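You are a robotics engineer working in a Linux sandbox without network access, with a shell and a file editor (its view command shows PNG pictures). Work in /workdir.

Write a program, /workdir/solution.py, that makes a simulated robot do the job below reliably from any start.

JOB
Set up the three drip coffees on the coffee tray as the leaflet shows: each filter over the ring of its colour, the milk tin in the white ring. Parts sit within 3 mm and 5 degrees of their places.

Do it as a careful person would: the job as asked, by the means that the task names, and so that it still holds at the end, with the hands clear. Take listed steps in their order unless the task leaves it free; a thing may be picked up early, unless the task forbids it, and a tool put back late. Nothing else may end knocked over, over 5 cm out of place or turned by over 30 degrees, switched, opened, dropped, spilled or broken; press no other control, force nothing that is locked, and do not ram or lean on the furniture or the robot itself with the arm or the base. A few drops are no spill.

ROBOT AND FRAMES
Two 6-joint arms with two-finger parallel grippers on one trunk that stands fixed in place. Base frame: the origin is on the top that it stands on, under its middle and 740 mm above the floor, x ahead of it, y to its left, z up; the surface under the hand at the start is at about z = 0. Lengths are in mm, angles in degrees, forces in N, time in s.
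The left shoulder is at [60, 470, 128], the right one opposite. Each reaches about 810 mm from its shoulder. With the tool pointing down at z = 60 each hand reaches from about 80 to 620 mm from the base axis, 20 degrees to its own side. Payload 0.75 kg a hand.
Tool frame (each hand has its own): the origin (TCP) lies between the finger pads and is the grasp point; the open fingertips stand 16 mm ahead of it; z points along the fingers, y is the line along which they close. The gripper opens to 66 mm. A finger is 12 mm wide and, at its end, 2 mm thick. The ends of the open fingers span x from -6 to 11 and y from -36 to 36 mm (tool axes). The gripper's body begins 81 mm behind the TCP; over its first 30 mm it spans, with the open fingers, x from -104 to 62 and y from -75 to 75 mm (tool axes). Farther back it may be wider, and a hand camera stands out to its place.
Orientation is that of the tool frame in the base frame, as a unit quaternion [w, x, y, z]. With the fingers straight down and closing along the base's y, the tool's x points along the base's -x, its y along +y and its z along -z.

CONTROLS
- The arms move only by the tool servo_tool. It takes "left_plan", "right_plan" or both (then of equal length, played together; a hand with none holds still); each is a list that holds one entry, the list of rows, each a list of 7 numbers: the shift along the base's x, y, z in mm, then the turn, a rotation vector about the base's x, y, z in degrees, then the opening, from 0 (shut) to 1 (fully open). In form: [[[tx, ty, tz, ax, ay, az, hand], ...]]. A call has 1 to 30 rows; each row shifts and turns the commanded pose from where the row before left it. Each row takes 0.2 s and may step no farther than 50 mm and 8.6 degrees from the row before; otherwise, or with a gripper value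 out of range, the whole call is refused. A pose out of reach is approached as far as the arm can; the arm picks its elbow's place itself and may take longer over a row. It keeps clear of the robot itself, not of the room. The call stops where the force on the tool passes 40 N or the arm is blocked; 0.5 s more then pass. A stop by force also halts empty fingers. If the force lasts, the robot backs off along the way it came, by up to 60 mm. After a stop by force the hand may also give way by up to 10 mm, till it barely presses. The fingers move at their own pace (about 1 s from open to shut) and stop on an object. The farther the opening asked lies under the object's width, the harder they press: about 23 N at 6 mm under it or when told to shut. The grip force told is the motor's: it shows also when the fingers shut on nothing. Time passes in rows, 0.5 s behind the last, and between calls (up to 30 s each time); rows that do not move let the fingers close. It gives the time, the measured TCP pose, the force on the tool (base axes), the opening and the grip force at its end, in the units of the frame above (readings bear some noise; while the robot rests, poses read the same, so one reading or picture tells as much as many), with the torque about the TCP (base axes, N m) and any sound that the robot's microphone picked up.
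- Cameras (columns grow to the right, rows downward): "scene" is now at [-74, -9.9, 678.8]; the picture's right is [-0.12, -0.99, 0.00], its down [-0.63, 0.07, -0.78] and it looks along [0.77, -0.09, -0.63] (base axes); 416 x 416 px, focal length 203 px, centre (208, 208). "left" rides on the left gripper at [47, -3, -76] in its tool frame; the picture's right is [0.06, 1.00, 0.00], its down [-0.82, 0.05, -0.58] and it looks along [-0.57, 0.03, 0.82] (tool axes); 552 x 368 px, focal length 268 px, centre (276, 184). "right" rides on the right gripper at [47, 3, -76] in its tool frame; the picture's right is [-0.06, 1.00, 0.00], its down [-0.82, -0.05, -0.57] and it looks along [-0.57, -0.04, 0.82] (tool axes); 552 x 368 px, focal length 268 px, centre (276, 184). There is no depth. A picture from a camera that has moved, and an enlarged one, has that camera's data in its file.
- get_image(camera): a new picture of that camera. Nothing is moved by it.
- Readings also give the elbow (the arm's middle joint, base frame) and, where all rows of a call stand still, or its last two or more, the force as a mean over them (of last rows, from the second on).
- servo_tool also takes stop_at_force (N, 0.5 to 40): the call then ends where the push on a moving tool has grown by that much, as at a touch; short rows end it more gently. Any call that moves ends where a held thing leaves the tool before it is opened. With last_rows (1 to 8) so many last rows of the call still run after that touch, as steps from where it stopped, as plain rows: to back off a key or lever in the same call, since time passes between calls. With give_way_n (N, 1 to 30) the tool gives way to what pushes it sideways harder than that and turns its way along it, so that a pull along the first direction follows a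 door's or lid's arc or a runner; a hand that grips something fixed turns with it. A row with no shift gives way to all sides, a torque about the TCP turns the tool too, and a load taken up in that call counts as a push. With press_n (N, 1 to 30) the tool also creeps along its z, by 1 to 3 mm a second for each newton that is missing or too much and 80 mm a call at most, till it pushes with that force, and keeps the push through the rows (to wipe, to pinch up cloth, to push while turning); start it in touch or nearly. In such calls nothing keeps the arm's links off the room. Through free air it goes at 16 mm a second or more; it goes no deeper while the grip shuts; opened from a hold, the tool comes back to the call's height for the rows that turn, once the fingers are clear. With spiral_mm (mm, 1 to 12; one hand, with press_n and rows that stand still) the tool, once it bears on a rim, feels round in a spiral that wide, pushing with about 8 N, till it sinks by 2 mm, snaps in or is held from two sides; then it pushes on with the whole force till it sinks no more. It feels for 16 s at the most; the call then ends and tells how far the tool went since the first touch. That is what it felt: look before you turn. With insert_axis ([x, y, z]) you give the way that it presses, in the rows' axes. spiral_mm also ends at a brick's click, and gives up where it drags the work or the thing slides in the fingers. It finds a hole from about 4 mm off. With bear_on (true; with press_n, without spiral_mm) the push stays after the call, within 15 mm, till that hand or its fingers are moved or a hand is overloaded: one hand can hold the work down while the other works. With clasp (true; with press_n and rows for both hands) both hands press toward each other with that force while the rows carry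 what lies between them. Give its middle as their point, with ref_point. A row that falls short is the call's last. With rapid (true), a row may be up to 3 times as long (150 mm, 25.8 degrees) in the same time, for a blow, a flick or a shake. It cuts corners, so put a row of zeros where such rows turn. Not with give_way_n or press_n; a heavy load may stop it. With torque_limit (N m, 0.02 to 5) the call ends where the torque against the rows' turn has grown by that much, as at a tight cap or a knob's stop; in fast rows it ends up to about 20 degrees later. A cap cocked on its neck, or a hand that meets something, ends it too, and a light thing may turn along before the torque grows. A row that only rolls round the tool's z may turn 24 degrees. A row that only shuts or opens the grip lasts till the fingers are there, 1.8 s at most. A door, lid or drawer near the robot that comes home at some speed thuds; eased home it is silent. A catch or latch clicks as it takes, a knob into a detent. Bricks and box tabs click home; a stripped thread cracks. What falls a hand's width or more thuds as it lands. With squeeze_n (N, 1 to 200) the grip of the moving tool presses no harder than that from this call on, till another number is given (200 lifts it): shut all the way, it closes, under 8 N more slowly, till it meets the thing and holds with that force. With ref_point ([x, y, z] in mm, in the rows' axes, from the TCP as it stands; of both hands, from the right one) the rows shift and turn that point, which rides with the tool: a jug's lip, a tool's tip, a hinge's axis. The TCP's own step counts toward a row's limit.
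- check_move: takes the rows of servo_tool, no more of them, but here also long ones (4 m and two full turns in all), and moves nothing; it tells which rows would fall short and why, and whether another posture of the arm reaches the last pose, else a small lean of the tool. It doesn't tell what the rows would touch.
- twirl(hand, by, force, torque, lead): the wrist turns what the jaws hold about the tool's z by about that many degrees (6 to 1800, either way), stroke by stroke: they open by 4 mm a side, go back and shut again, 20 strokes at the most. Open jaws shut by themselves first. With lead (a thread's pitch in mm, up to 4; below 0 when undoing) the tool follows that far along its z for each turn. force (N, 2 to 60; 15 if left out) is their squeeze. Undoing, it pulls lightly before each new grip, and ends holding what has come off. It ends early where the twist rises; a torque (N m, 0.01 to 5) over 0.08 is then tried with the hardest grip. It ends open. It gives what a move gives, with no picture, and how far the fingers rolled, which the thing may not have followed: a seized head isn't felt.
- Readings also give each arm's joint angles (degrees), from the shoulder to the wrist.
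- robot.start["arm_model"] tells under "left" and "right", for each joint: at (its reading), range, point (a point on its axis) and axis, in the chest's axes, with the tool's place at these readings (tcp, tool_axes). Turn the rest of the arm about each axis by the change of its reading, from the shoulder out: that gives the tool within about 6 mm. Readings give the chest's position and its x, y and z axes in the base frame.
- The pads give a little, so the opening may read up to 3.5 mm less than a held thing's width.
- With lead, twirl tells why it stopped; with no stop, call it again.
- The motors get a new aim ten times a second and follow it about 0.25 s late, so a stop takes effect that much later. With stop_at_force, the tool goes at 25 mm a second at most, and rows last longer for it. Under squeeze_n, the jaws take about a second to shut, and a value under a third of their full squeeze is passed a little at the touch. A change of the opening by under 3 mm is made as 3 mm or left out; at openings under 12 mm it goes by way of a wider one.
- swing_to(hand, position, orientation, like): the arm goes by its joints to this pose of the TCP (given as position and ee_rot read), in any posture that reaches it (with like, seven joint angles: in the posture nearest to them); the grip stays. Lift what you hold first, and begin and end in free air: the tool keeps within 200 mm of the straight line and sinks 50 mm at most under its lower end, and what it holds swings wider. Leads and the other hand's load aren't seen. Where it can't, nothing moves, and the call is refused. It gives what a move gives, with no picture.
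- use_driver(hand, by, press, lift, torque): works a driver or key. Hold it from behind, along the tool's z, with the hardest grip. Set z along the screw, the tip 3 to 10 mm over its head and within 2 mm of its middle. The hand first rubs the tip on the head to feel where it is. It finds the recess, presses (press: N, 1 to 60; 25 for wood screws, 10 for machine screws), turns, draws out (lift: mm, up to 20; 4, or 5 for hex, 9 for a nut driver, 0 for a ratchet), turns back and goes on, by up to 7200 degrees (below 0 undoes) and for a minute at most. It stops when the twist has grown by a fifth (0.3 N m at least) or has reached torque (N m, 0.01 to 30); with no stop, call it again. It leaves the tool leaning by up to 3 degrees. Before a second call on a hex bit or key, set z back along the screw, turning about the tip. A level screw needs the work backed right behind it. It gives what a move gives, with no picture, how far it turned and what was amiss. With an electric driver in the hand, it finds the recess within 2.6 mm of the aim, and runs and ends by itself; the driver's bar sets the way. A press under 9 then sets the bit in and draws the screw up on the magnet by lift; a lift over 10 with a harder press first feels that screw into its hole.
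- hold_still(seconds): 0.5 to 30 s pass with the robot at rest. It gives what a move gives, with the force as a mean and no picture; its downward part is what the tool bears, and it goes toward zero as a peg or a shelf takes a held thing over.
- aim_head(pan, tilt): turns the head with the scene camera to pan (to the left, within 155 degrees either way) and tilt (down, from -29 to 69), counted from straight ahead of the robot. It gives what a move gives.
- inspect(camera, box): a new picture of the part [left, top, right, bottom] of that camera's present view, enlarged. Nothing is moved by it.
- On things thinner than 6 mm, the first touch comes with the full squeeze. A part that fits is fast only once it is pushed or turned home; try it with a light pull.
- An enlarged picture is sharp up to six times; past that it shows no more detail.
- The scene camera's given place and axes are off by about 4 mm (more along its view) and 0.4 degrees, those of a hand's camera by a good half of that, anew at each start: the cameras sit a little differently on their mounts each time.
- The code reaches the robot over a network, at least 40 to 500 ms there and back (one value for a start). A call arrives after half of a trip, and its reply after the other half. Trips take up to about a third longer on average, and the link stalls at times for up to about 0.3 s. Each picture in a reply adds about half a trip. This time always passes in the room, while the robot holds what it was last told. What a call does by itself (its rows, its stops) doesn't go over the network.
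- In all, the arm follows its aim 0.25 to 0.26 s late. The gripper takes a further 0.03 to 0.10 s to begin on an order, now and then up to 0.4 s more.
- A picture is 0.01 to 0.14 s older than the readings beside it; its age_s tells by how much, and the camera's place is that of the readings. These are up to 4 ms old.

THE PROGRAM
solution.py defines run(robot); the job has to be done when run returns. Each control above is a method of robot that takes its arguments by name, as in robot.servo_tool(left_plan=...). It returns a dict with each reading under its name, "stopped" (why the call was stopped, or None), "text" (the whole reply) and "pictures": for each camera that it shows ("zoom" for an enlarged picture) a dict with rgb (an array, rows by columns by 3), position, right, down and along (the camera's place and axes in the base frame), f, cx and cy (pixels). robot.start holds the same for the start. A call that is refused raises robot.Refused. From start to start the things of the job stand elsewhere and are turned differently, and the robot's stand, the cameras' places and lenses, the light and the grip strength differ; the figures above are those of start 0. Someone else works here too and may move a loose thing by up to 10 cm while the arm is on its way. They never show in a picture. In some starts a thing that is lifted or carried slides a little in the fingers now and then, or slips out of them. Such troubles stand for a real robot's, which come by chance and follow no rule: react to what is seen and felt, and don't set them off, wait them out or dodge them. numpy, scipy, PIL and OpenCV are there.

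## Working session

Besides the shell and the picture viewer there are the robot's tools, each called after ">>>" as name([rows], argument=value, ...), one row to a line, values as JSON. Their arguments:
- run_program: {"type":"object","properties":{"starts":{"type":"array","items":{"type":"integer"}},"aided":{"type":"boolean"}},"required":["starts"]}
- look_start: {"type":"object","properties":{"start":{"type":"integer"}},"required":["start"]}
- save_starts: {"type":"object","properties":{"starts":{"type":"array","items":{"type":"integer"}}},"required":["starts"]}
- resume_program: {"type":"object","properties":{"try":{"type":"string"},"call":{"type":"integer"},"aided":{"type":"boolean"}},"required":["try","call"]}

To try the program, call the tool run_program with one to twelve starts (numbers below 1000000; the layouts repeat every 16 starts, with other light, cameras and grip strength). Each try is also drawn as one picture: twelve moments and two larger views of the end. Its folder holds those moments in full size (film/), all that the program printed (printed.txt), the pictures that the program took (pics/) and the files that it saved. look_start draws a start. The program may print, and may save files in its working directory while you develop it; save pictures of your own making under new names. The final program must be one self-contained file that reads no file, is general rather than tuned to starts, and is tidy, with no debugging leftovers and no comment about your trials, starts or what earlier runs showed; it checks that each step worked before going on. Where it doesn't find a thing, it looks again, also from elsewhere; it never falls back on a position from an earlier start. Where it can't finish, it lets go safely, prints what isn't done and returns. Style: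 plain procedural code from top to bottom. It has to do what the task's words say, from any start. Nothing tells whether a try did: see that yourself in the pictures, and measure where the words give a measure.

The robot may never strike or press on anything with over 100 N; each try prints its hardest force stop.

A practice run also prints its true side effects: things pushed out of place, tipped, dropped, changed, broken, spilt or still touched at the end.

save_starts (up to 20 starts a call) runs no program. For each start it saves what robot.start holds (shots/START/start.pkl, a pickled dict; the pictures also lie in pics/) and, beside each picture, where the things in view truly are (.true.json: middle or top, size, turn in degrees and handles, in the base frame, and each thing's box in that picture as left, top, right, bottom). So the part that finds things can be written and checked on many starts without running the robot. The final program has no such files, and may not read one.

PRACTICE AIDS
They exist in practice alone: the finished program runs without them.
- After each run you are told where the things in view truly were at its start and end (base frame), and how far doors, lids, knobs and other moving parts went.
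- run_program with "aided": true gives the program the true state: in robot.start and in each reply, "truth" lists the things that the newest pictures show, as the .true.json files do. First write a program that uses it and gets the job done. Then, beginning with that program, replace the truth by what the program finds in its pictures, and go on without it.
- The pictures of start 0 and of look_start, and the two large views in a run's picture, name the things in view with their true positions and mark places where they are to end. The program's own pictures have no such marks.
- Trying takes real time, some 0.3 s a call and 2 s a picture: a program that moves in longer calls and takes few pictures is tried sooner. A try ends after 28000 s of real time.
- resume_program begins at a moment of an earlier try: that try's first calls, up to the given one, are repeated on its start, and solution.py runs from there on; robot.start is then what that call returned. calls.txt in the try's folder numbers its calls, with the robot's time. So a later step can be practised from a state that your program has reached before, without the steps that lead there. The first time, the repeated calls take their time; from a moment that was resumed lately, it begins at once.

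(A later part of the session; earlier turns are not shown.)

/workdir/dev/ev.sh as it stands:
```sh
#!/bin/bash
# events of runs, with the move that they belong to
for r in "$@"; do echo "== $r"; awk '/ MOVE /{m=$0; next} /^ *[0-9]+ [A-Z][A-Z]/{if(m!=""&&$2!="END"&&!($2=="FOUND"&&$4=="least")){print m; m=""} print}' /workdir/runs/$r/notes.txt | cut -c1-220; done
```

>>> run_program(starts=[197,198,199,200,201,202,203,204,205,206,207,208])

```text
start 197: the program ran to its end; ended at 874 s after 520 calls; force stops 0; side effects: none; picture: runs/039_start197/film.png
truly, at the start (base frame, mm): coffee tray middle [482.0, -20.0, 21.0], turned 90.0 degrees; small drip glass middle [371.0, -386.0, 48.0], turned 62.0 degrees; red drip plate middle [502.0, -277.0, 17.0], turned 90.0 degrees; red filter chamber middle [397.0, 139.0, 39.0], turned 180.0 degrees; coffee press disc middle [502.0, -179.0, 24.0], turned 90.0 degrees; red filter lid middle [655.0, 161.0, 23.0], turned 114.0 degrees; small drip glass middle [371.0, -280.0, 48.0], turned 4.0 degrees; gold drip plate middle [502.0, 139.0, 17.0], turned 90.0 degrees; gold filter chamber middle [397.0, -179.0, 39.0], turned 180.0 degrees; coffee press disc middle [624.0, -311.0, 24.0], turned 175.0 degrees; gold filter lid middle [647.0, -417.0, 23.0], turned 73.0 degrees; small drip glass middle [566.0, 358.0, 48.0], turned -13.0 degrees; teal drip plate middle [649.0, -184.0, 17.0], turned 102.0 degrees; teal filter chamber middle [506.0, -405.0, 39.0], turned 134.0 degrees; coffee press disc middle [633.0, 266.0, 24.0], turned -179.0 degrees; teal filter lid middle [323.0, 267.0, 19.0], turned 16.0 degrees
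truly, at the end (base frame, mm): coffee tray middle [482.0, -20.0, 21.0], turned 90.0 degrees; small drip glass middle [534.0, -72.0, 62.0], turned 88.0 degrees; red drip plate middle [429.0, -73.0, 105.0], turned 114.0 degrees; red filter chamber middle [429.0, -73.0, 135.0], turned 90.0 degrees; red filter lid middle [429.0, -73.0, 175.0], turned 86.0 degrees; small drip glass middle [430.0, -72.0, 62.0], turned 19.0 degrees; gold drip plate middle [429.0, 32.0, 105.0], turned 68.0 degrees; gold filter chamber middle [430.0, 32.0, 135.0], turned -90.0 degrees; gold filter lid middle [430.0, 31.0, 175.0], turned 122.0 degrees; small drip glass middle [431.0, 32.0, 62.0], turned -51.0 degrees; teal drip plate middle [534.0, -72.0, 105.0], turned 117.0 degrees; teal filter chamber middle [534.0, -73.0, 135.0], turned 91.0 degrees; teal filter lid middle [533.0, -72.0, 175.0], turned 35.0 degrees; orange t-shirt middle [313.0, 508.0, 32.0], its own corners (two of the hem, then the upper outer ends) [[317.0, 429.0, 1.0], [309.0, 501.0, 1.0], [411.0, 557.0, 1.0], [236.0, 453.0, 1.0]], the middle of its top edge [336.0, 592.0, 5.0], 20% lying open
The three coffees and the tin are set up.

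start 198: the program ran to its end; ended at 977 s after 663 calls; force stops 0; side effects: none; picture: runs/039_start198/film.png
truly, at the start (base frame, mm): coffee tray middle [482.0, -20.0, 21.0], turned 90.0 degrees; small drip glass middle [357.0, -402.0, 48.0], turned -60.0 degrees; red drip plate middle [502.0, -277.0, 17.0], turned 90.0 degrees; red filter chamber middle [388.0, 192.0, 39.0], turned -113.0 degrees; coffee press disc middle [502.0, -179.0, 24.0], turned 90.0 degrees; red filter lid middle [681.0, 73.0, 19.0], turned -167.0 degrees; small drip glass middle [372.0, -310.0, 48.0], turned 129.0 degrees; gold drip plate middle [502.0, 139.0, 17.0], turned 90.0 degrees; gold filter chamber middle [384.0, -219.0, 39.0], turned 7.0 degrees; coffee press disc middle [587.0, -275.0, 24.0], turned 157.0 degrees; gold filter lid middle [634.0, -376.0, 23.0], turned -135.0 degrees; small drip glass middle [607.0, 236.0, 48.0], turned -155.0 degrees; teal drip plate middle [649.0, -107.0, 17.0], turned -159.0 degrees; teal filter chamber middle [520.0, -403.0, 39.0], turned 69.0 degrees; coffee press disc middle [618.0, 334.0, 24.0], turned -36.0 degrees; teal filter lid middle [502.0, 237.0, 23.0], turned 90.0 degrees
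truly, at the end (base frame, mm): coffee tray middle [482.0, -20.0, 21.0], turned 90.0 degrees; red drip plate middle [429.0, -73.0, 105.0], turned 110.0 degrees; red filter chamber middle [430.0, -73.0, 135.0], turned -90.0 degrees; red filter lid middle [431.0, -72.0, 175.0], turned 170.0 degrees; small drip glass middle [431.0, -73.0, 62.0], turned 149.0 degrees; gold drip plate middle [429.0, 32.0, 105.0], turned 72.0 degrees; gold filter chamber middle [429.0, 32.0, 135.0], turned 89.0 degrees; gold filter lid middle [430.0, 31.0, 175.0], turned -91.0 degrees; small drip glass middle [431.0, 31.0, 62.0], turned 178.0 degrees; teal drip plate middle [534.0, -72.0, 105.0], turned 174.0 degrees; teal filter chamber middle [535.0, -72.0, 135.0], turned 91.0 degrees; teal filter lid middle [535.0, -72.0, 175.0], turned 20.0 degrees; orange t-shirt middle [313.0, 508.0, 32.0], its own corners (two of the hem, then the upper outer ends) [[317.0, 429.0, 1.0], [309.0, 501.0, 1.0], [411.0, 557.0, 1.0], [236.0, 453.0, 1.0]], the middle of its top edge [336.0, 592.0, 5.0], 20% lying open
The teal plate: it slipped out.
The gold plate: it slipped out.
The gold plate: it slipped out.
The three coffees and the tin are set up.

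start 199: the program ran to its end; ended at 973 s after 611 calls; force stops 0; side effects: none; picture: runs/039_start199/film.png
truly, at the start (base frame, mm): coffee tray middle [482.0, -20.0, 21.0], turned 90.0 degrees; small drip glass middle [365.0, -443.0, 44.0], turned -145.0 degrees; red drip plate middle [502.0, -277.0, 17.0], turned 90.0 degrees; red filter chamber middle [361.0, 181.0, 39.0], turned -73.0 degrees; coffee press disc middle [502.0, -179.0, 24.0], turned 90.0 degrees; red filter lid middle [638.0, 159.0, 23.0], turned 34.0 degrees; small drip glass middle [376.0, -279.0, 48.0], turned 177.0 degrees; gold drip plate middle [502.0, 139.0, 17.0], turned 90.0 degrees; gold filter chamber middle [382.0, -178.0, 39.0], turned -82.0 degrees; coffee press disc middle [592.0, -290.0, 24.0], turned -81.0 degrees; gold filter lid middle [618.0, -446.0, 15.0], turned -123.0 degrees; small drip glass middle [470.0, 240.0, 48.0], turned -75.0 degrees; teal drip plate middle [660.0, -137.0, 17.0], turned 149.0 degrees; teal filter chamber middle [506.0, -413.0, 39.0], turned -24.0 degrees; coffee press disc middle [684.0, 291.0, 20.0], turned -36.0 degrees; teal filter lid middle [551.0, 326.0, 23.0], turned 90.0 degrees
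truly, at the end (base frame, mm): coffee tray middle [482.0, -20.0, 21.0], turned 90.0 degrees; small drip glass middle [535.0, -72.0, 62.0], turned -110.0 degrees; red drip plate middle [430.0, -71.0, 105.0], turned 114.0 degrees; red filter chamber middle [430.0, -72.0, 135.0], turned -90.0 degrees; red filter lid middle [430.0, -72.0, 175.0], turned 7.0 degrees; small drip glass middle [430.0, -73.0, 62.0], turned -167.0 degrees; gold drip plate middle [430.0, 32.0, 105.0], turned 77.0 degrees; gold filter chamber middle [430.0, 32.0, 135.0], turned -90.0 degrees; gold filter lid middle [430.0, 31.0, 175.0], turned -76.0 degrees; small drip glass middle [430.0, 31.0, 62.0], turned -104.0 degrees; teal drip plate middle [534.0, -71.0, 105.0], turned 153.0 degrees; teal filter chamber middle [534.0, -72.0, 135.0], turned 91.0 degrees; teal filter lid middle [534.0, -72.0, 175.0], turned 60.0 degrees; orange t-shirt middle [313.0, 508.0, 32.0], its own corners (two of the hem, then the upper outer ends) [[317.0, 429.0, 1.0], [309.0, 501.0, 1.0], [411.0, 557.0, 1.0], [236.0, 453.0, 1.0]], the middle of its top edge [336.0, 592.0, 5.0], 20% lying open
The teal chamber: it slipped out.
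The three coffees and the tin are set up.

start 200: the program ran to its end; ended at 1002 s after 704 calls; force stops 0; side effects: none; picture: runs/039_start200/film.png
truly, at the start (base frame, mm): coffee tray middle [482.0, -20.0, 21.0], turned 90.0 degrees; small drip glass middle [380.0, -436.0, 45.0], turned -63.0 degrees; red drip plate middle [502.0, -277.0, 17.0], turned 90.0 degrees; red filter chamber middle [397.0, 139.0, 39.0], turned 180.0 degrees; coffee press disc middle [536.0, -166.0, 24.0], turned 173.0 degrees; red filter lid middle [661.0, -23.0, 23.0], turned 41.0 degrees; small drip glass middle [401.0, -321.0, 48.0], turned -81.0 degrees; gold drip plate middle [502.0, 139.0, 17.0], turned 90.0 degrees; gold filter chamber middle [397.0, -179.0, 39.0], turned 180.0 degrees; coffee press disc middle [607.0, -277.0, 24.0], turned 90.0 degrees; gold filter lid middle [617.0, -415.0, 23.0], turned 132.0 degrees; small drip glass middle [549.0, 373.0, 48.0], turned -161.0 degrees; teal drip plate middle [671.0, -159.0, 14.0], turned -152.0 degrees; teal filter chamber middle [492.0, -450.0, 31.0], turned -93.0 degrees; coffee press disc middle [655.0, 300.0, 24.0], turned 138.0 degrees; teal filter lid middle [502.0, 237.0, 23.0], turned 90.0 degrees
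truly, at the end (base frame, mm): coffee tray middle [482.0, -20.0, 21.0], turned 90.0 degrees; small drip glass middle [535.0, -71.0, 62.0], turned -32.0 degrees; red drip plate middle [429.0, -72.0, 105.0], turned 120.0 degrees; red filter chamber middle [430.0, -72.0, 135.0], turned 90.0 degrees; coffee press disc middle [534.0, -72.0, 142.0], turned 180.0 degrees; red filter lid middle [430.0, -72.0, 175.0], turned 20.0 degrees; small drip glass middle [431.0, -72.0, 62.0], turned -54.0 degrees; gold drip plate middle [430.0, 31.0, 105.0], turned 70.0 degrees; gold filter chamber middle [430.0, 32.0, 135.0], turned -90.0 degrees; coffee press disc middle [430.0, -72.0, 142.0], turned 118.0 degrees; gold filter lid middle [430.0, 32.0, 175.0], turned 180.0 degrees; small drip glass middle [430.0, 32.0, 62.0], turned 160.0 degrees; teal drip plate middle [534.0, -72.0, 105.0], turned -141.0 degrees; teal filter chamber middle [534.0, -72.0, 135.0], turned -90.0 degrees; coffee press disc middle [430.0, 31.0, 142.0], turned 103.0 degrees; teal filter lid middle [534.0, -72.0, 175.0], turned 65.0 degrees
The red plate: it slipped out.
The red plate: the fingers didn't close on it.
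The three coffees and the tin are set up.

start 201: the program ran to its end; ended at 985 s after 611 calls; force stops 0; side effects: none; picture: runs/039_start201/film.png
truly, at the start (base frame, mm): coffee tray middle [482.0, -20.0, 21.0], turned 90.0 degrees; small drip glass middle [368.0, -454.0, 40.0], turned 47.0 degrees; red drip plate middle [482.0, -293.0, 17.0], turned 9.0 degrees; red filter chamber middle [400.0, 201.0, 39.0], turned 49.0 degrees; coffee press disc middle [680.0, -86.0, 20.0], turned 65.0 degrees; red filter lid middle [672.0, 66.0, 20.0], turned 70.0 degrees; small drip glass middle [387.0, -336.0, 48.0], turned 0.0 degrees; gold drip plate middle [502.0, 139.0, 17.0], turned 90.0 degrees; gold filter chamber middle [397.0, -179.0, 39.0], turned 180.0 degrees; coffee press disc middle [607.0, -277.0, 24.0], turned 90.0 degrees; gold filter lid middle [607.0, -375.0, 23.0], turned 90.0 degrees; small drip glass middle [558.0, 365.0, 48.0], turned -20.0 degrees; teal drip plate middle [607.0, -179.0, 17.0], turned 90.0 degrees; teal filter chamber middle [485.0, -416.0, 39.0], turned -169.0 degrees; coffee press disc middle [607.0, 237.0, 24.0], turned 90.0 degrees; teal filter lid middle [529.0, 250.0, 23.0], turned 148.0 degrees
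truly, at the end (base frame, mm): coffee tray middle [482.0, -20.0, 21.0], turned 90.0 degrees; red drip plate middle [430.0, -72.0, 105.0], turned 34.0 degrees; red filter chamber middle [431.0, -71.0, 135.0], turned 89.0 degrees; red filter lid middle [430.0, -71.0, 175.0], turned 55.0 degrees; small drip glass middle [430.0, -72.0, 62.0], turned 25.0 degrees; gold drip plate middle [431.0, 31.0, 105.0], turned 76.0 degrees; gold filter chamber middle [430.0, 31.0, 135.0], turned -89.0 degrees; gold filter lid middle [431.0, 32.0, 175.0], turned 133.0 degrees; small drip glass middle [430.0, 32.0, 62.0], turned -58.0 degrees; teal drip plate middle [535.0, -72.0, 105.0], turned 102.0 degrees; teal filter chamber middle [536.0, -72.0, 135.0], turned -90.0 degrees; teal filter lid middle [535.0, -72.0, 175.0], turned 78.0 degrees; orange t-shirt middle [313.0, 508.0, 32.0], its own corners (two of the hem, then the upper outer ends) [[317.0, 429.0, 1.0], [309.0, 501.0, 1.0], [411.0, 557.0, 1.0], [236.0, 453.0, 1.0]], the middle of its top edge [336.0, 592.0, 5.0], 20% lying open
The disc: it slipped out.
The gold plate: it slipped out.
The three coffees and the tin are set up.

start 202: the program ran to its end; ended at 936 s after 609 calls; force stops 0; side effects: none; picture: runs/039_start202/film.png
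truly, at the start (base frame, mm): coffee tray middle [482.0, -70.0, 21.0], turned 90.0 degrees; small drip glass middle [397.0, -425.0, 48.0], turned 90.0 degrees; red drip plate middle [512.0, -334.0, 17.0], turned 105.0 degrees; red filter chamber middle [397.0, 89.0, 39.0], turned 180.0 degrees; coffee press disc middle [673.0, -154.0, 22.0], turned 115.0 degrees; red filter lid middle [653.0, 45.0, 23.0], turned 4.0 degrees; small drip glass middle [397.0, -327.0, 48.0], turned 90.0 degrees; gold drip plate middle [502.0, 89.0, 17.0], turned 90.0 degrees; gold filter chamber middle [396.0, -254.0, 39.0], turned 175.0 degrees; coffee press disc middle [626.0, -390.0, 24.0], turned 61.0 degrees; gold filter lid middle [591.0, -499.0, 15.0], turned 49.0 degrees; small drip glass middle [317.0, 259.0, 44.0], turned 48.0 degrees; teal drip plate middle [628.0, -293.0, 17.0], turned 170.0 degrees; teal filter chamber middle [480.0, -468.0, 39.0], turned 105.0 degrees; coffee press disc middle [417.0, 204.0, 24.0], turned -4.0 degrees; teal filter lid middle [502.0, 187.0, 23.0], turned 90.0 degrees
truly, at the end (base frame, mm): coffee tray middle [482.0, -70.0, 21.0], turned 90.0 degrees; red drip plate middle [430.0, -122.0, 105.0], turned 131.0 degrees; red filter chamber middle [431.0, -123.0, 135.0], turned -90.0 degrees; red filter lid middle [431.0, -122.0, 175.0], turned -18.0 degrees; small drip glass middle [430.0, -123.0, 62.0], turned 101.0 degrees; gold drip plate middle [430.0, -18.0, 105.0], turned 78.0 degrees; gold filter chamber middle [431.0, -18.0, 135.0], turned -90.0 degrees; gold filter lid middle [431.0, -18.0, 175.0], turned 103.0 degrees; small drip glass middle [430.0, -17.0, 62.0], turned 33.0 degrees; teal drip plate middle [535.0, -123.0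, 105.0], turned -171.0 degrees; teal filter chamber middle [535.0, -123.0, 135.0], turned 89.0 degrees; teal filter lid middle [534.0, -123.0, 175.0], turned 69.0 degrees; small milk tin middle [534.0, -19.0, 48.0], turned 111.0 degrees; orange t-shirt middle [313.0, 458.0, 32.0], its own corners (two of the hem, then the upper outer ends) [[317.0, 379.0, 1.0], [309.0, 451.0, 1.0], [411.0, 507.0, 1.0], [236.0, 403.0, 1.0]], the middle of its top edge [336.0, 542.0, 5.0], 20% lying open
The three coffees and the tin are set up.

start 203: the program ran to its end; ended at 899 s after 574 calls; force stops 0; side effects: none; picture: runs/039_start203/film.png
truly, at the start (base frame, mm): coffee tray middle [490.0, -24.0, 21.0], turned 90.0 degrees; small drip glass middle [384.0, -413.0, 48.0], turned 6.0 degrees; red drip plate middle [529.0, -289.0, 17.0], turned -77.0 degrees; red filter chamber middle [406.0, 135.0, 39.0], turned 180.0 degrees; coffee press disc middle [485.0, 138.0, 24.0], turned 88.0 degrees; red filter lid middle [608.0, 150.0, 23.0], turned -76.0 degrees; small drip glass middle [403.0, -281.0, 48.0], turned 90.0 degrees; gold drip plate middle [663.0, -21.0, 17.0], turned -149.0 degrees; gold filter chamber middle [404.0, -183.0, 39.0], turned 180.0 degrees; coffee press disc middle [613.0, -282.0, 24.0], turned 90.0 degrees; gold filter lid middle [612.0, -380.0, 23.0], turned 90.0 degrees; small drip glass middle [364.0, 242.0, 48.0], turned -52.0 degrees; teal drip plate middle [614.0, -184.0, 17.0], turned 90.0 degrees; teal filter chamber middle [517.0, -412.0, 39.0], turned 171.0 degrees; coffee press disc middle [559.0, 369.0, 24.0], turned 165.0 degrees; teal filter lid middle [597.0, 257.0, 23.0], turned -154.0 degrees
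truly, at the end (base frame, mm): coffee tray middle [490.0, -24.0, 21.0], turned 90.0 degrees; small drip glass middle [542.0, -77.0, 62.0], turned 35.0 degrees; red drip plate middle [437.0, -76.0, 105.0], turned -53.0 degrees; red filter chamber middle [438.0, -75.0, 135.0], turned 88.0 degrees; red filter lid middle [438.0, -76.0, 175.0], turned -99.0 degrees; small drip glass middle [438.0, -76.0, 62.0], turned 106.0 degrees; gold drip plate middle [438.0, 28.0, 105.0], turned -90.0 degrees; gold filter chamber middle [439.0, 27.0, 135.0], turned -90.0 degrees; gold filter lid middle [439.0, 28.0, 175.0], turned 133.0 degrees; small drip glass middle [439.0, 29.0, 62.0], turned -65.0 degrees; teal drip plate middle [542.0, -77.0, 105.0], turned 101.0 degrees; teal filter chamber middle [542.0, -76.0, 135.0], turned -90.0 degrees; teal filter lid middle [541.0, -76.0, 175.0], turned -165.0 degrees; orange t-shirt middle [313.0, 508.0, 32.0], its own corners (two of the hem, then the upper outer ends) [[317.0, 429.0, 1.0], [309.0, 501.0, 1.0], [411.0, 557.0, 1.0], [236.0, 453.0, 1.0]], the middle of its top edge [336.0, 592.0, 5.0], 20% lying open
The three coffees and the tin are set up.

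start 204: the program ran to its end; ended at 834 s after 553 calls; force stops 0; side effects: none; picture: runs/039_start204/film.png
truly, at the start (base frame, mm): coffee tray middle [482.0, -20.0, 21.0], turned 90.0 degrees; small drip glass middle [360.0, -408.0, 48.0], turned -169.0 degrees; red drip plate middle [502.0, -277.0, 17.0], turned 90.0 degrees; red filter chamber middle [390.0, 150.0, 39.0], turned 16.0 degrees; coffee press disc middle [523.0, -196.0, 24.0], turned -100.0 degrees; red filter lid middle [651.0, 34.0, 23.0], turned 22.0 degrees; small drip glass middle [397.0, -277.0, 48.0], turned 90.0 degrees; gold drip plate middle [502.0, 139.0, 17.0], turned 90.0 degrees; gold filter chamber middle [397.0, -179.0, 39.0], turned 180.0 degrees; coffee press disc middle [601.0, -312.0, 24.0], turned -114.0 degrees; small drip glass middle [313.0, 360.0, 44.0], turned 93.0 degrees; teal drip plate middle [674.0, -186.0, 14.0], turned -119.0 degrees; teal filter chamber middle [527.0, -409.0, 39.0], turned -104.0 degrees; coffee press disc middle [590.0, 252.0, 24.0], turned -169.0 degrees; teal filter lid middle [674.0, 228.0, 20.0], turned -76.0 degrees; small milk tin middle [581.0, 347.0, 34.0], turned 155.0 degrees
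truly, at the end (base frame, mm): coffee tray middle [482.0, -20.0, 21.0], turned 90.0 degrees; red drip plate middle [430.0, -72.0, 105.0], turned 113.0 degrees; red filter chamber middle [430.0, -72.0, 135.0], turned 89.0 degrees; red filter lid middle [430.0, -73.0, 175.0], turned -14.0 degrees; small drip glass middle [431.0, -73.0, 62.0], turned 107.0 degrees; gold drip plate middle [430.0, 32.0, 105.0], turned 77.0 degrees; gold filter chamber middle [430.0, 33.0, 135.0], turned -90.0 degrees; gold filter lid middle [430.0, 32.0, 175.0], turned 7.0 degrees; small drip glass middle [431.0, 31.0, 62.0], turned 65.0 degrees; teal drip plate middle [534.0, -73.0, 105.0], turned -105.0 degrees; teal filter chamber middle [535.0, -72.0, 135.0], turned -89.0 degrees; teal filter lid middle [534.0, -72.0, 175.0], turned -103.0 degrees; orange t-shirt middle [313.0, 508.0, 32.0], its own corners (two of the hem, then the upper outer ends) [[317.0, 429.0, 1.0], [309.0, 501.0, 1.0], [411.0, 557.0, 1.0], [236.0, 453.0, 1.0]], the middle of its top edge [336.0, 592.0, 5.0], 20% lying open; coffee leaflet middle [196.0, -134.0, 133.0], turned 87.0 degrees
The three coffees and the tin are set up.

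start 205: the program ran to its end; ended at 916 s after 588 calls; force stops 0; side effects: none; picture: runs/039_start205/film.png
truly, at the start (base frame, mm): coffee tray middle [482.0, -70.0, 21.0], turned 90.0 degrees; small drip glass middle [390.0, -495.0, 44.0], turned 121.0 degrees; red drip plate middle [502.0, -327.0, 17.0], turned 90.0 degrees; red filter chamber middle [397.0, 89.0, 39.0], turned 180.0 degrees; coffee press disc middle [502.0, -229.0, 24.0], turned 90.0 degrees; red filter lid middle [672.0, 108.0, 20.0], turned 158.0 degrees; small drip glass middle [412.0, -371.0, 48.0], turned 163.0 degrees; gold drip plate middle [668.0, -38.0, 15.0], turned -159.0 degrees; gold filter chamber middle [371.0, -247.0, 39.0], turned 26.0 degrees; coffee press disc middle [609.0, -352.0, 24.0], turned -178.0 degrees; gold filter lid middle [647.0, -442.0, 23.0], turned 26.0 degrees; small drip glass middle [606.0, 282.0, 48.0], turned 122.0 degrees; teal drip plate middle [671.0, -205.0, 14.0], turned -174.0 degrees; teal filter chamber middle [491.0, -482.0, 37.0], turned 172.0 degrees; coffee press disc middle [558.0, 178.0, 24.0], turned -38.0 degrees; teal filter lid middle [415.0, 198.0, 23.0], turned -179.0 degrees
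truly, at the end (base frame, mm): coffee tray middle [482.0, -70.0, 21.0], turned 90.0 degrees; red drip plate middle [430.0, -122.0, 105.0], turned 115.0 degrees; red filter chamber middle [431.0, -122.0, 135.0], turned -90.0 degrees; red filter lid middle [431.0, -121.0, 175.0], turned 131.0 degrees; small drip glass middle [430.0, -123.0, 62.0], turned -170.0 degrees; gold drip plate middle [430.0, -19.0, 105.0], turned -161.0 degrees; gold filter chamber middle [430.0, -18.0, 135.0], turned 91.0 degrees; gold filter lid middle [431.0, -18.0, 175.0], turned 74.0 degrees; small drip glass middle [430.0, -19.0, 62.0], turned 89.0 degrees; teal drip plate middle [534.0, -122.0, 105.0], turned -162.0 degrees; teal filter chamber middle [534.0, -122.0, 135.0], turned -89.0 degrees; teal filter lid middle [533.0, -122.0, 175.0], turned 158.0 degrees; orange t-shirt middle [313.0, 458.0, 32.0], its own corners (two of the hem, then the upper outer ends) [[317.0, 379.0, 1.0], [309.0, 451.0, 1.0], [411.0, 507.0, 1.0], [236.0, 403.0, 1.0]], the middle of its top edge [336.0, 542.0, 5.0], 20% lying open
The three coffees and the tin are set up.

start 206: the program ran to its end; ended at 1084 s after 579 calls; force stops 0; side effects: none; picture: runs/039_start206/film.png
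truly, at the start (base frame, mm): coffee tray middle [487.0, -26.0, 21.0], turned 89.0 degrees; small drip glass middle [357.0, -396.0, 48.0], turned -137.0 degrees; red drip plate middle [503.0, -284.0, 17.0], turned 89.0 degrees; red filter chamber middle [405.0, 134.0, 39.0], turned 179.0 degrees; coffee press disc middle [677.0, -88.0, 22.0], turned -30.0 degrees; red filter lid middle [655.0, 41.0, 23.0], turned 22.0 degrees; small drip glass middle [408.0, -281.0, 48.0], turned 15.0 degrees; gold drip plate middle [510.0, 132.0, 17.0], turned 89.0 degrees; gold filter chamber middle [400.0, -184.0, 39.0], turned 179.0 degrees; coffee press disc middle [644.0, -333.0, 24.0], turned -139.0 degrees; gold filter lid middle [633.0, -427.0, 23.0], turned 44.0 degrees; small drip glass middle [372.0, 244.0, 48.0], turned -173.0 degrees; teal drip plate middle [610.0, -187.0, 17.0], turned 89.0 degrees; teal filter chamber middle [512.0, -450.0, 31.0], turned -45.0 degrees; coffee press disc middle [609.0, 307.0, 24.0], turned 172.0 degrees; teal filter lid middle [511.0, 230.0, 23.0], turned 89.0 degrees
truly, at the end (base frame, mm): coffee tray middle [487.0, -26.0, 21.0], turned 89.0 degrees; small drip glass middle [435.0, -77.0, 62.0], turned -104.0 degrees; red drip plate middle [435.0, -77.0, 105.0], turned 112.0 degrees; red filter chamber middle [435.0, -78.0, 135.0], turned 88.0 degrees; red filter lid middle [436.0, -79.0, 175.0], turned 25.0 degrees; small drip glass middle [538.0, -79.0, 62.0], turned 32.0 degrees; gold drip plate middle [436.0, 26.0, 105.0], turned 75.0 degrees; gold filter chamber middle [437.0, 25.0, 135.0], turned -93.0 degrees; gold filter lid middle [437.0, 26.0, 175.0], turned 93.0 degrees; small drip glass middle [436.0, 27.0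, 62.0], turned 173.0 degrees; teal drip plate middle [539.0, -79.0, 105.0], turned 101.0 degrees; teal filter chamber middle [539.0, -80.0, 135.0], turned -91.0 degrees; teal filter lid middle [538.0, -79.0, 175.0], turned 54.0 degrees; orange t-shirt middle [313.0, 508.0, 32.0], its own corners (two of the hem, then the upper outer ends) [[317.0, 429.0, 1.0], [309.0, 501.0, 1.0], [411.0, 557.0, 1.0], [236.0, 453.0, 1.0]], the middle of its top edge [336.0, 592.0, 5.0], 20% lying open
The glass: it isn't where it was.
The three coffees and the tin are set up.

start 207: the program ran to its end; ended at 770 s after 498 calls; force stops 0; side effects: none; picture: runs/039_start207/film.png
truly, at the start (base frame, mm): coffee tray middle [481.0, -18.0, 21.0], turned 90.0 degrees; small drip glass middle [377.0, -395.0, 48.0], turned 125.0 degrees; red drip plate middle [501.0, -275.0, 17.0], turned 90.0 degrees; red filter chamber middle [396.0, 141.0, 39.0], turned 180.0 degrees; coffee press disc middle [501.0, -177.0, 24.0], turned 90.0 degrees; red filter lid middle [672.0, 63.0, 20.0], turned -162.0 degrees; small drip glass middle [396.0, -275.0, 48.0], turned 90.0 degrees; gold drip plate middle [501.0, 141.0, 17.0], turned 90.0 degrees; gold filter chamber middle [396.0, -177.0, 39.0], turned 180.0 degrees; coffee press disc middle [606.0, -275.0, 24.0], turned 90.0 degrees; gold filter lid middle [621.0, -355.0, 23.0], turned 147.0 degrees; small drip glass middle [437.0, 237.0, 48.0], turned -126.0 degrees; teal drip plate middle [606.0, -177.0, 17.0], turned 90.0 degrees; teal filter chamber middle [500.0, -373.0, 39.0], turned 180.0 degrees; coffee press disc middle [644.0, 234.0, 24.0], turned 87.0 degrees; teal filter lid middle [587.0, 361.0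, 23.0], turned -114.0 degrees
truly, at the end (base frame, mm): coffee tray middle [481.0, -18.0, 21.0], turned 90.0 degrees; red drip plate middle [429.0, -70.0, 105.0], turned 130.0 degrees; red filter chamber middle [429.0, -70.0, 135.0], turned 90.0 degrees; red filter lid middle [429.0, -71.0, 175.0], turned 175.0 degrees; small drip glass middle [428.0, -70.0, 62.0], turned 107.0 degrees; gold drip plate middle [428.0, 35.0, 105.0], turned 69.0 degrees; gold filter chamber middle [429.0, 34.0, 135.0], turned -90.0 degrees; gold filter lid middle [429.0, 33.0, 175.0], turned -172.0 degrees; small drip glass middle [428.0, 35.0, 62.0], turned -144.0 degrees; teal drip plate middle [533.0, -70.0, 105.0], turned 102.0 degrees; teal filter chamber middle [533.0, -70.0, 135.0], turned -89.0 degrees; teal filter lid middle [533.0, -70.0, 175.0], turned -135.0 degrees; orange t-shirt middle [313.0, 508.0, 32.0], its own corners (two of the hem, then the upper outer ends) [[317.0, 429.0, 1.0], [309.0, 501.0, 1.0], [411.0, 557.0, 1.0], [236.0, 453.0, 1.0]], the middle of its top edge [336.0, 592.0, 5.0], 20% lying open
The three coffees and the tin are set up.

start 208: the program ran to its end; ended at 1022 s after 571 calls; force stops 0; side effects: none; picture: runs/039_start208/film.png
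truly, at the start (base frame, mm): coffee tray middle [482.0, -20.0, 21.0], turned 90.0 degrees; small drip glass middle [408.0, -449.0, 44.0], turned -159.0 degrees; red drip plate middle [502.0, -277.0, 17.0], turned 90.0 degrees; red filter chamber middle [397.0, 139.0, 39.0], turned 180.0 degrees; coffee press disc middle [653.0, -69.0, 24.0], turned -146.0 degrees; red filter lid middle [590.0, 188.0, 23.0], turned 76.0 degrees; small drip glass middle [375.0, -281.0, 48.0], turned 84.0 degrees; gold drip plate middle [502.0, 139.0, 17.0], turned 90.0 degrees; gold filter chamber middle [397.0, -179.0, 39.0], turned 180.0 degrees; coffee press disc middle [607.0, -277.0, 24.0], turned 90.0 degrees; gold filter lid middle [649.0, -352.0, 23.0], turned 163.0 degrees; small drip glass middle [489.0, 252.0, 48.0], turned -20.0 degrees; teal drip plate middle [607.0, -179.0, 17.0], turned 90.0 degrees; teal filter chamber middle [494.0, -417.0, 39.0], turned 95.0 degrees; coffee press disc middle [682.0, 233.0, 20.0], turned -5.0 degrees; teal filter lid middle [588.0, 324.0, 23.0], turned 67.0 degrees
truly, at the end (base frame, mm): coffee tray middle [482.0, -20.0, 21.0], turned 90.0 degrees; small drip glass middle [535.0, -72.0, 62.0], turned -125.0 degrees; red drip plate middle [430.0, -72.0, 105.0], turned 114.0 degrees; red filter chamber middle [429.0, -71.0, 135.0], turned 89.0 degrees; red filter lid middle [430.0, -72.0, 175.0], turned 48.0 degrees; small drip glass middle [430.0, -72.0, 62.0], turned 100.0 degrees; gold drip plate middle [430.0, 32.0, 105.0], turned 69.0 degrees; gold filter chamber middle [431.0, 32.0, 135.0], turned -89.0 degrees; gold filter lid middle [431.0, 32.0, 175.0], turned -154.0 degrees; small drip glass middle [429.0, 32.0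, 62.0], turned -43.0 degrees; teal drip plate middle [533.0, -72.0, 105.0], turned 103.0 degrees; teal filter chamber middle [534.0, -71.0, 135.0], turned 90.0 degrees; teal filter lid middle [534.0, -72.0, 175.0], turned 2.0 degrees; orange t-shirt middle [313.0, 508.0, 32.0], its own corners (two of the hem, then the upper outer ends) [[317.0, 429.0, 1.0], [309.0, 501.0, 1.0], [411.0, 557.0, 1.0], [236.0, 453.0, 1.0]], the middle of its top edge [336.0, 592.0, 5.0], 20% lying open
The three coffees and the tin are set up.
```

```bash
cd /workdir; dev/ev.sh $(ls runs | grep ^039_) | cut -c1-190 | head -150
```

```text
== 039_start197
 15 FOUND 16 least 0.67
447 MOVE t804 lid:red [650. 163.   8.] -> red left lean 40 take 0 put 0 cost 7
472 RESURVEY
520 END cpu 53
== 039_start198
 13 FOUND 16 least 0.71
166 MOVE t311 plate:teal [ 648. -109.    8.] -> teal right lean 40 take 36 put 0 cost 13
177 STOPPED servo_tool stopped in row 9 (right hand): the held thing left the tool; the commanded pose is now the measured one
180 FORGET plate:teal [ 638.3 -112.7  103.4]
180 TROUBLE it slipped out
180 RESURVEY
215 FOUND [('plate:teal', [637.0, -110.0, 16.0], [0.0, -0.0, 1.0], 0.86)]
240 MOVE t396 plate:gold [500. 137.   8.] -> gold left lean 19 take 0 put 0 cost 1
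255 STOPPED servo_tool stopped in row 12 (left hand): the held thing left the tool; the commanded pose is now the measured one
258 FORGET plate:gold [499.9 135.7 123.6]
258 TROUBLE it slipped out
258 RESURVEY
292 FOUND [('plate:gold', [498.0, 137.0, 17.0], [-0.0, -0.0, 1.0], 0.95)]
292 MOVE t436 plate:gold [498. 137.   8.] -> gold left lean 19 take 0 put 0 cost 1
305 STOPPED servo_tool stopped in row 10 (left hand): the held thing left the tool; the commanded pose is now the measured one
308 FORGET plate:gold [498.7 135.2 111.1]
308 TROUBLE it slipped out
308 RESURVEY
342 FOUND [('plate:gold', [500.0, 136.0, 17.0], [-0.0, -0.0, 1.0], 0.88)]
603 MOVE t918 lid:red [675.  71.   4.] -> red left lean 55 take 0 put 0 cost 20
628 RESURVEY
663 END cpu 89
== 039_start199
 13 FOUND 16 least 0.58
274 MOVE t496 chamber:teal [ 504. -423.    8.] -> teal right lean 28 take -60 put 20 cost 7
286 STOPPED servo_tool stopped in row 6 (right hand): the held thing left the tool; the commanded pose is now the measured one
289 FORGET chamber:teal [ 503.7 -425.4   66.5]
289 TROUBLE it slipped out
289 RESURVEY
323 FOUND []
323 FOUND [('chamber:teal', [531.0, -472.0, 31.0], [0.32, -0.89, 0.33], 1.03)]
527 MOVE t877 lid:gold [ 617. -457.   -0.] -> gold right lean 32 take 0 put 0 cost 4
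530 AGAIN lid:gold 0.59>0.83 [-1.6  0.5  1.7] [ 2.1 -1.8  0. ]
551 MOVE t916 lid:red [636. 149.   8.] -> red left lean 44 take 0 put 0 cost 9
576 RESURVEY
611 END cpu 171
== 039_start200
 15 FOUND 16 least 0.69
238 MOVE t433 plate:red [ 497. -274.    8.] -> red right lean 8 take 0 put 0 cost 0
249 STOPPED servo_tool stopped in row 6 (right hand): the held thing left the tool; the commanded pose is now the measured one
252 FORGET plate:red [ 498.7 -274.5   26.3]
252 TROUBLE it slipped out
252 RESURVEY
304 FOUND [('plate:red', [496.0, -274.0, 17.0], [-0.0, 0.0, 1.0], 0.88)]
304 MOVE t468 plate:red [ 496. -274.    8.] -> red right lean 8 take 0 put 0 cost 0
314 FORGET plate:red [ 495.7 -274.5    7.9]
314 TROUBLE the fingers didn't close on it
314 RESURVEY
366 FOUND [('plate:red', [416.0, -325.0, 17.0], [-0.0, 0.0, 1.0], 1.0)]
388 MOVE t570 chamber:teal [ 487. -447.    0.] -> teal right lean 32 take 24 put -11 cost 4
412 REDO off [-0.6  0.8] dz 0.2 tilt 0.2 yaw 3.2 
630 MOVE t948 lid:red [ 369. -239.    8.] -> red right lean 19 take 0 put 0 cost 1
651 RESURVEY
704 END cpu 81
== 039_start201
 13 FOUND 16 least 0.70
 24 MOVE t51 disc: [680. -94.   4.] -> [ 538. -233.    9.] right lean 55 take 0 put -16 cost 36
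 35 STOPPED servo_tool stopped in row 24 (right hand): the held thing left the tool; the commanded pose is now the measured one
 38 FORGET disc: [ 538.9 -231.7   49.4]
 38 TROUBLE it slipped out
 38 RESURVEY
 72 FOUND [('disc:', [551.0, -216.0, 24.0], [-0.0, -0.0, 1.0], 1.08)]
134 MOVE t239 glass: [ 370. -462.    0.] -> teal right lean 24 take 0 put 0 cost 2
138 AGAIN glass: 0.57>0.57 [0. 0. 0.] [0. 0. 0.]
238 MOVE t413 plate:gold [504. 132.   8.] -> gold left lean 19 take 0 put 0 cost 1
250 STOPPED servo_tool stopped in row 6 (left hand): the held thing left the tool; the commanded pose is now the measured one
253 FORGET plate:gold [504.8 130.7  25.9]
253 TROUBLE it slipped out
253 RESURVEY
287 FOUND [('plate:gold', [505.0, 131.0, 17.0], [-0.0, -0.0, 1.0], 0.87)]
552 MOVE t921 lid:red [672.  58.   6.] -> red left lean 61 take 0 put 8 cost 29
576 RESURVEY
611 END cpu 82
== 039_start202
 15 FOUND 16 least 0.66
204 MOVE t390 plate:teal [ 626. -294.    8.] -> teal right lean 19 take 0 put 0 cost 1
225 REDO off [ 1.  -1.7] dz 0.3 tilt 0.4  
225 MOVE t421 plate:teal [ 534. -124.   96.] -> teal right lean 19 take 0 put 0 cost 1
246 REDO off [ 1.1 -1.9] dz 0.3 tilt 0.4  
309 MOVE t540 chamber:teal [ 476. -467.    9.] -> teal right lean 24 take 48 put -3 cost 3
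333 REDO off [ 1. -2.] dz 0.3 tilt 0.1 yaw 0.8 
535 MOVE t876 lid:red [654.  44.   8.] -> red left lean 52 take 0 put 0 cost 15
561 RESURVEY
609 END cpu 73
== 039_start203
 15 FOUND 16 least 0.65
492 MOVE t834 lid:red [606. 153.   8.] -> red left lean 40 take 0 put 0 cost 8
521 RESURVEY
574 END cpu 69
== 039_start204
 15 FOUND 16 least 0.61
209 MOVE t369 plate:red [ 507. -272.    8.] -> red right lean 14 take 0 put 0 cost 1
235 AGAIN plate:red 0.38>0.78 [ 1.8 -1.5  0.5] [0.4 1.9 0.1]
235 REDO off [ 2.  -0.9] dz 0.9 tilt 0.6  
482 MOVE t786 lid:red [ 595. -222.    8.] -> red right lean 19 take 0 put 0 cost 1
505 RESURVEY
553 END cpu 63
== 039_start205
 15 FOUND 16 least 0.67
128 MOVE t268 tin: [327. 238.   9.] -> white left lean 36 take 8 put 0 cost 6
151 AGAIN tin: 0.56>0.56 [0. 0. 0.] [0. 0. 0.]
517 MOVE t859 lid:red [665. 107.   6.] -> red left lean 55 take 0 put 0 cost 19
540 RESURVEY
588 END cpu 93
== 039_start206
 15 FOUND 16 least 0.66
128 MOVE t294 glass: [ 405. -279.    8.] -> teal right lean 24 take 0 put 0 cost 2
132 AGAIN glass: 0.13>0.13 [0. 0. 0.] [0. 0. 0.]
132 FORGET glass: [ 404.7 -279.1    8. ]
132 TROUBLE it isn't where it was
132 RESURVEY
170 FOUND [('glass:', [412.0, -330.0, 48.0], [0.0, -0.0, 1.0], 0.83)]
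516 MOVE t1003 lid:red [652.  43.   8.] -> red left lean 48 take -24 put 0 cost 23
540 RESURVEY
579 END cpu 77
== 039_start207
 15 FOUND 16 least 0.56
 76 MOVE t145 glass: [435. 238.   8.] -> gold left lean 14 take 0 put 0 cost 1
 80 AGAIN glass: 0.60>0.60 [0. 0. 0.] [0. 0. 0.]
423 MOVE t708 lid:red [667.  65.   5.] -> red left lean 58 take 0 put 0 cost 25
450 RESURVEY
498 END cpu 53
== 039_start208
 15 FOUND 16 least 0.67
109 MOVE t238 tin: [394. 336.   8.] -> white left lean 28 take 0 put 0 cost 3
133 AGAIN tin: 0.47>0.63 [-2.9  0.3  1.2] [-0.4  2.8 -0. ]
158 MOVE t332 glass: [486. 254.   8.] -> gold left lean 14 take 0 put 0 cost 1
162 AGAIN glass: 0.57>0.57 [0. 0. 0.] [0. 0. 0.]
494 MOVE t938 lid:red [588. 190.   8.] -> red left lean 40 take 0 put 0 cost 7
518 RESURVEY
571 END cpu 63
```

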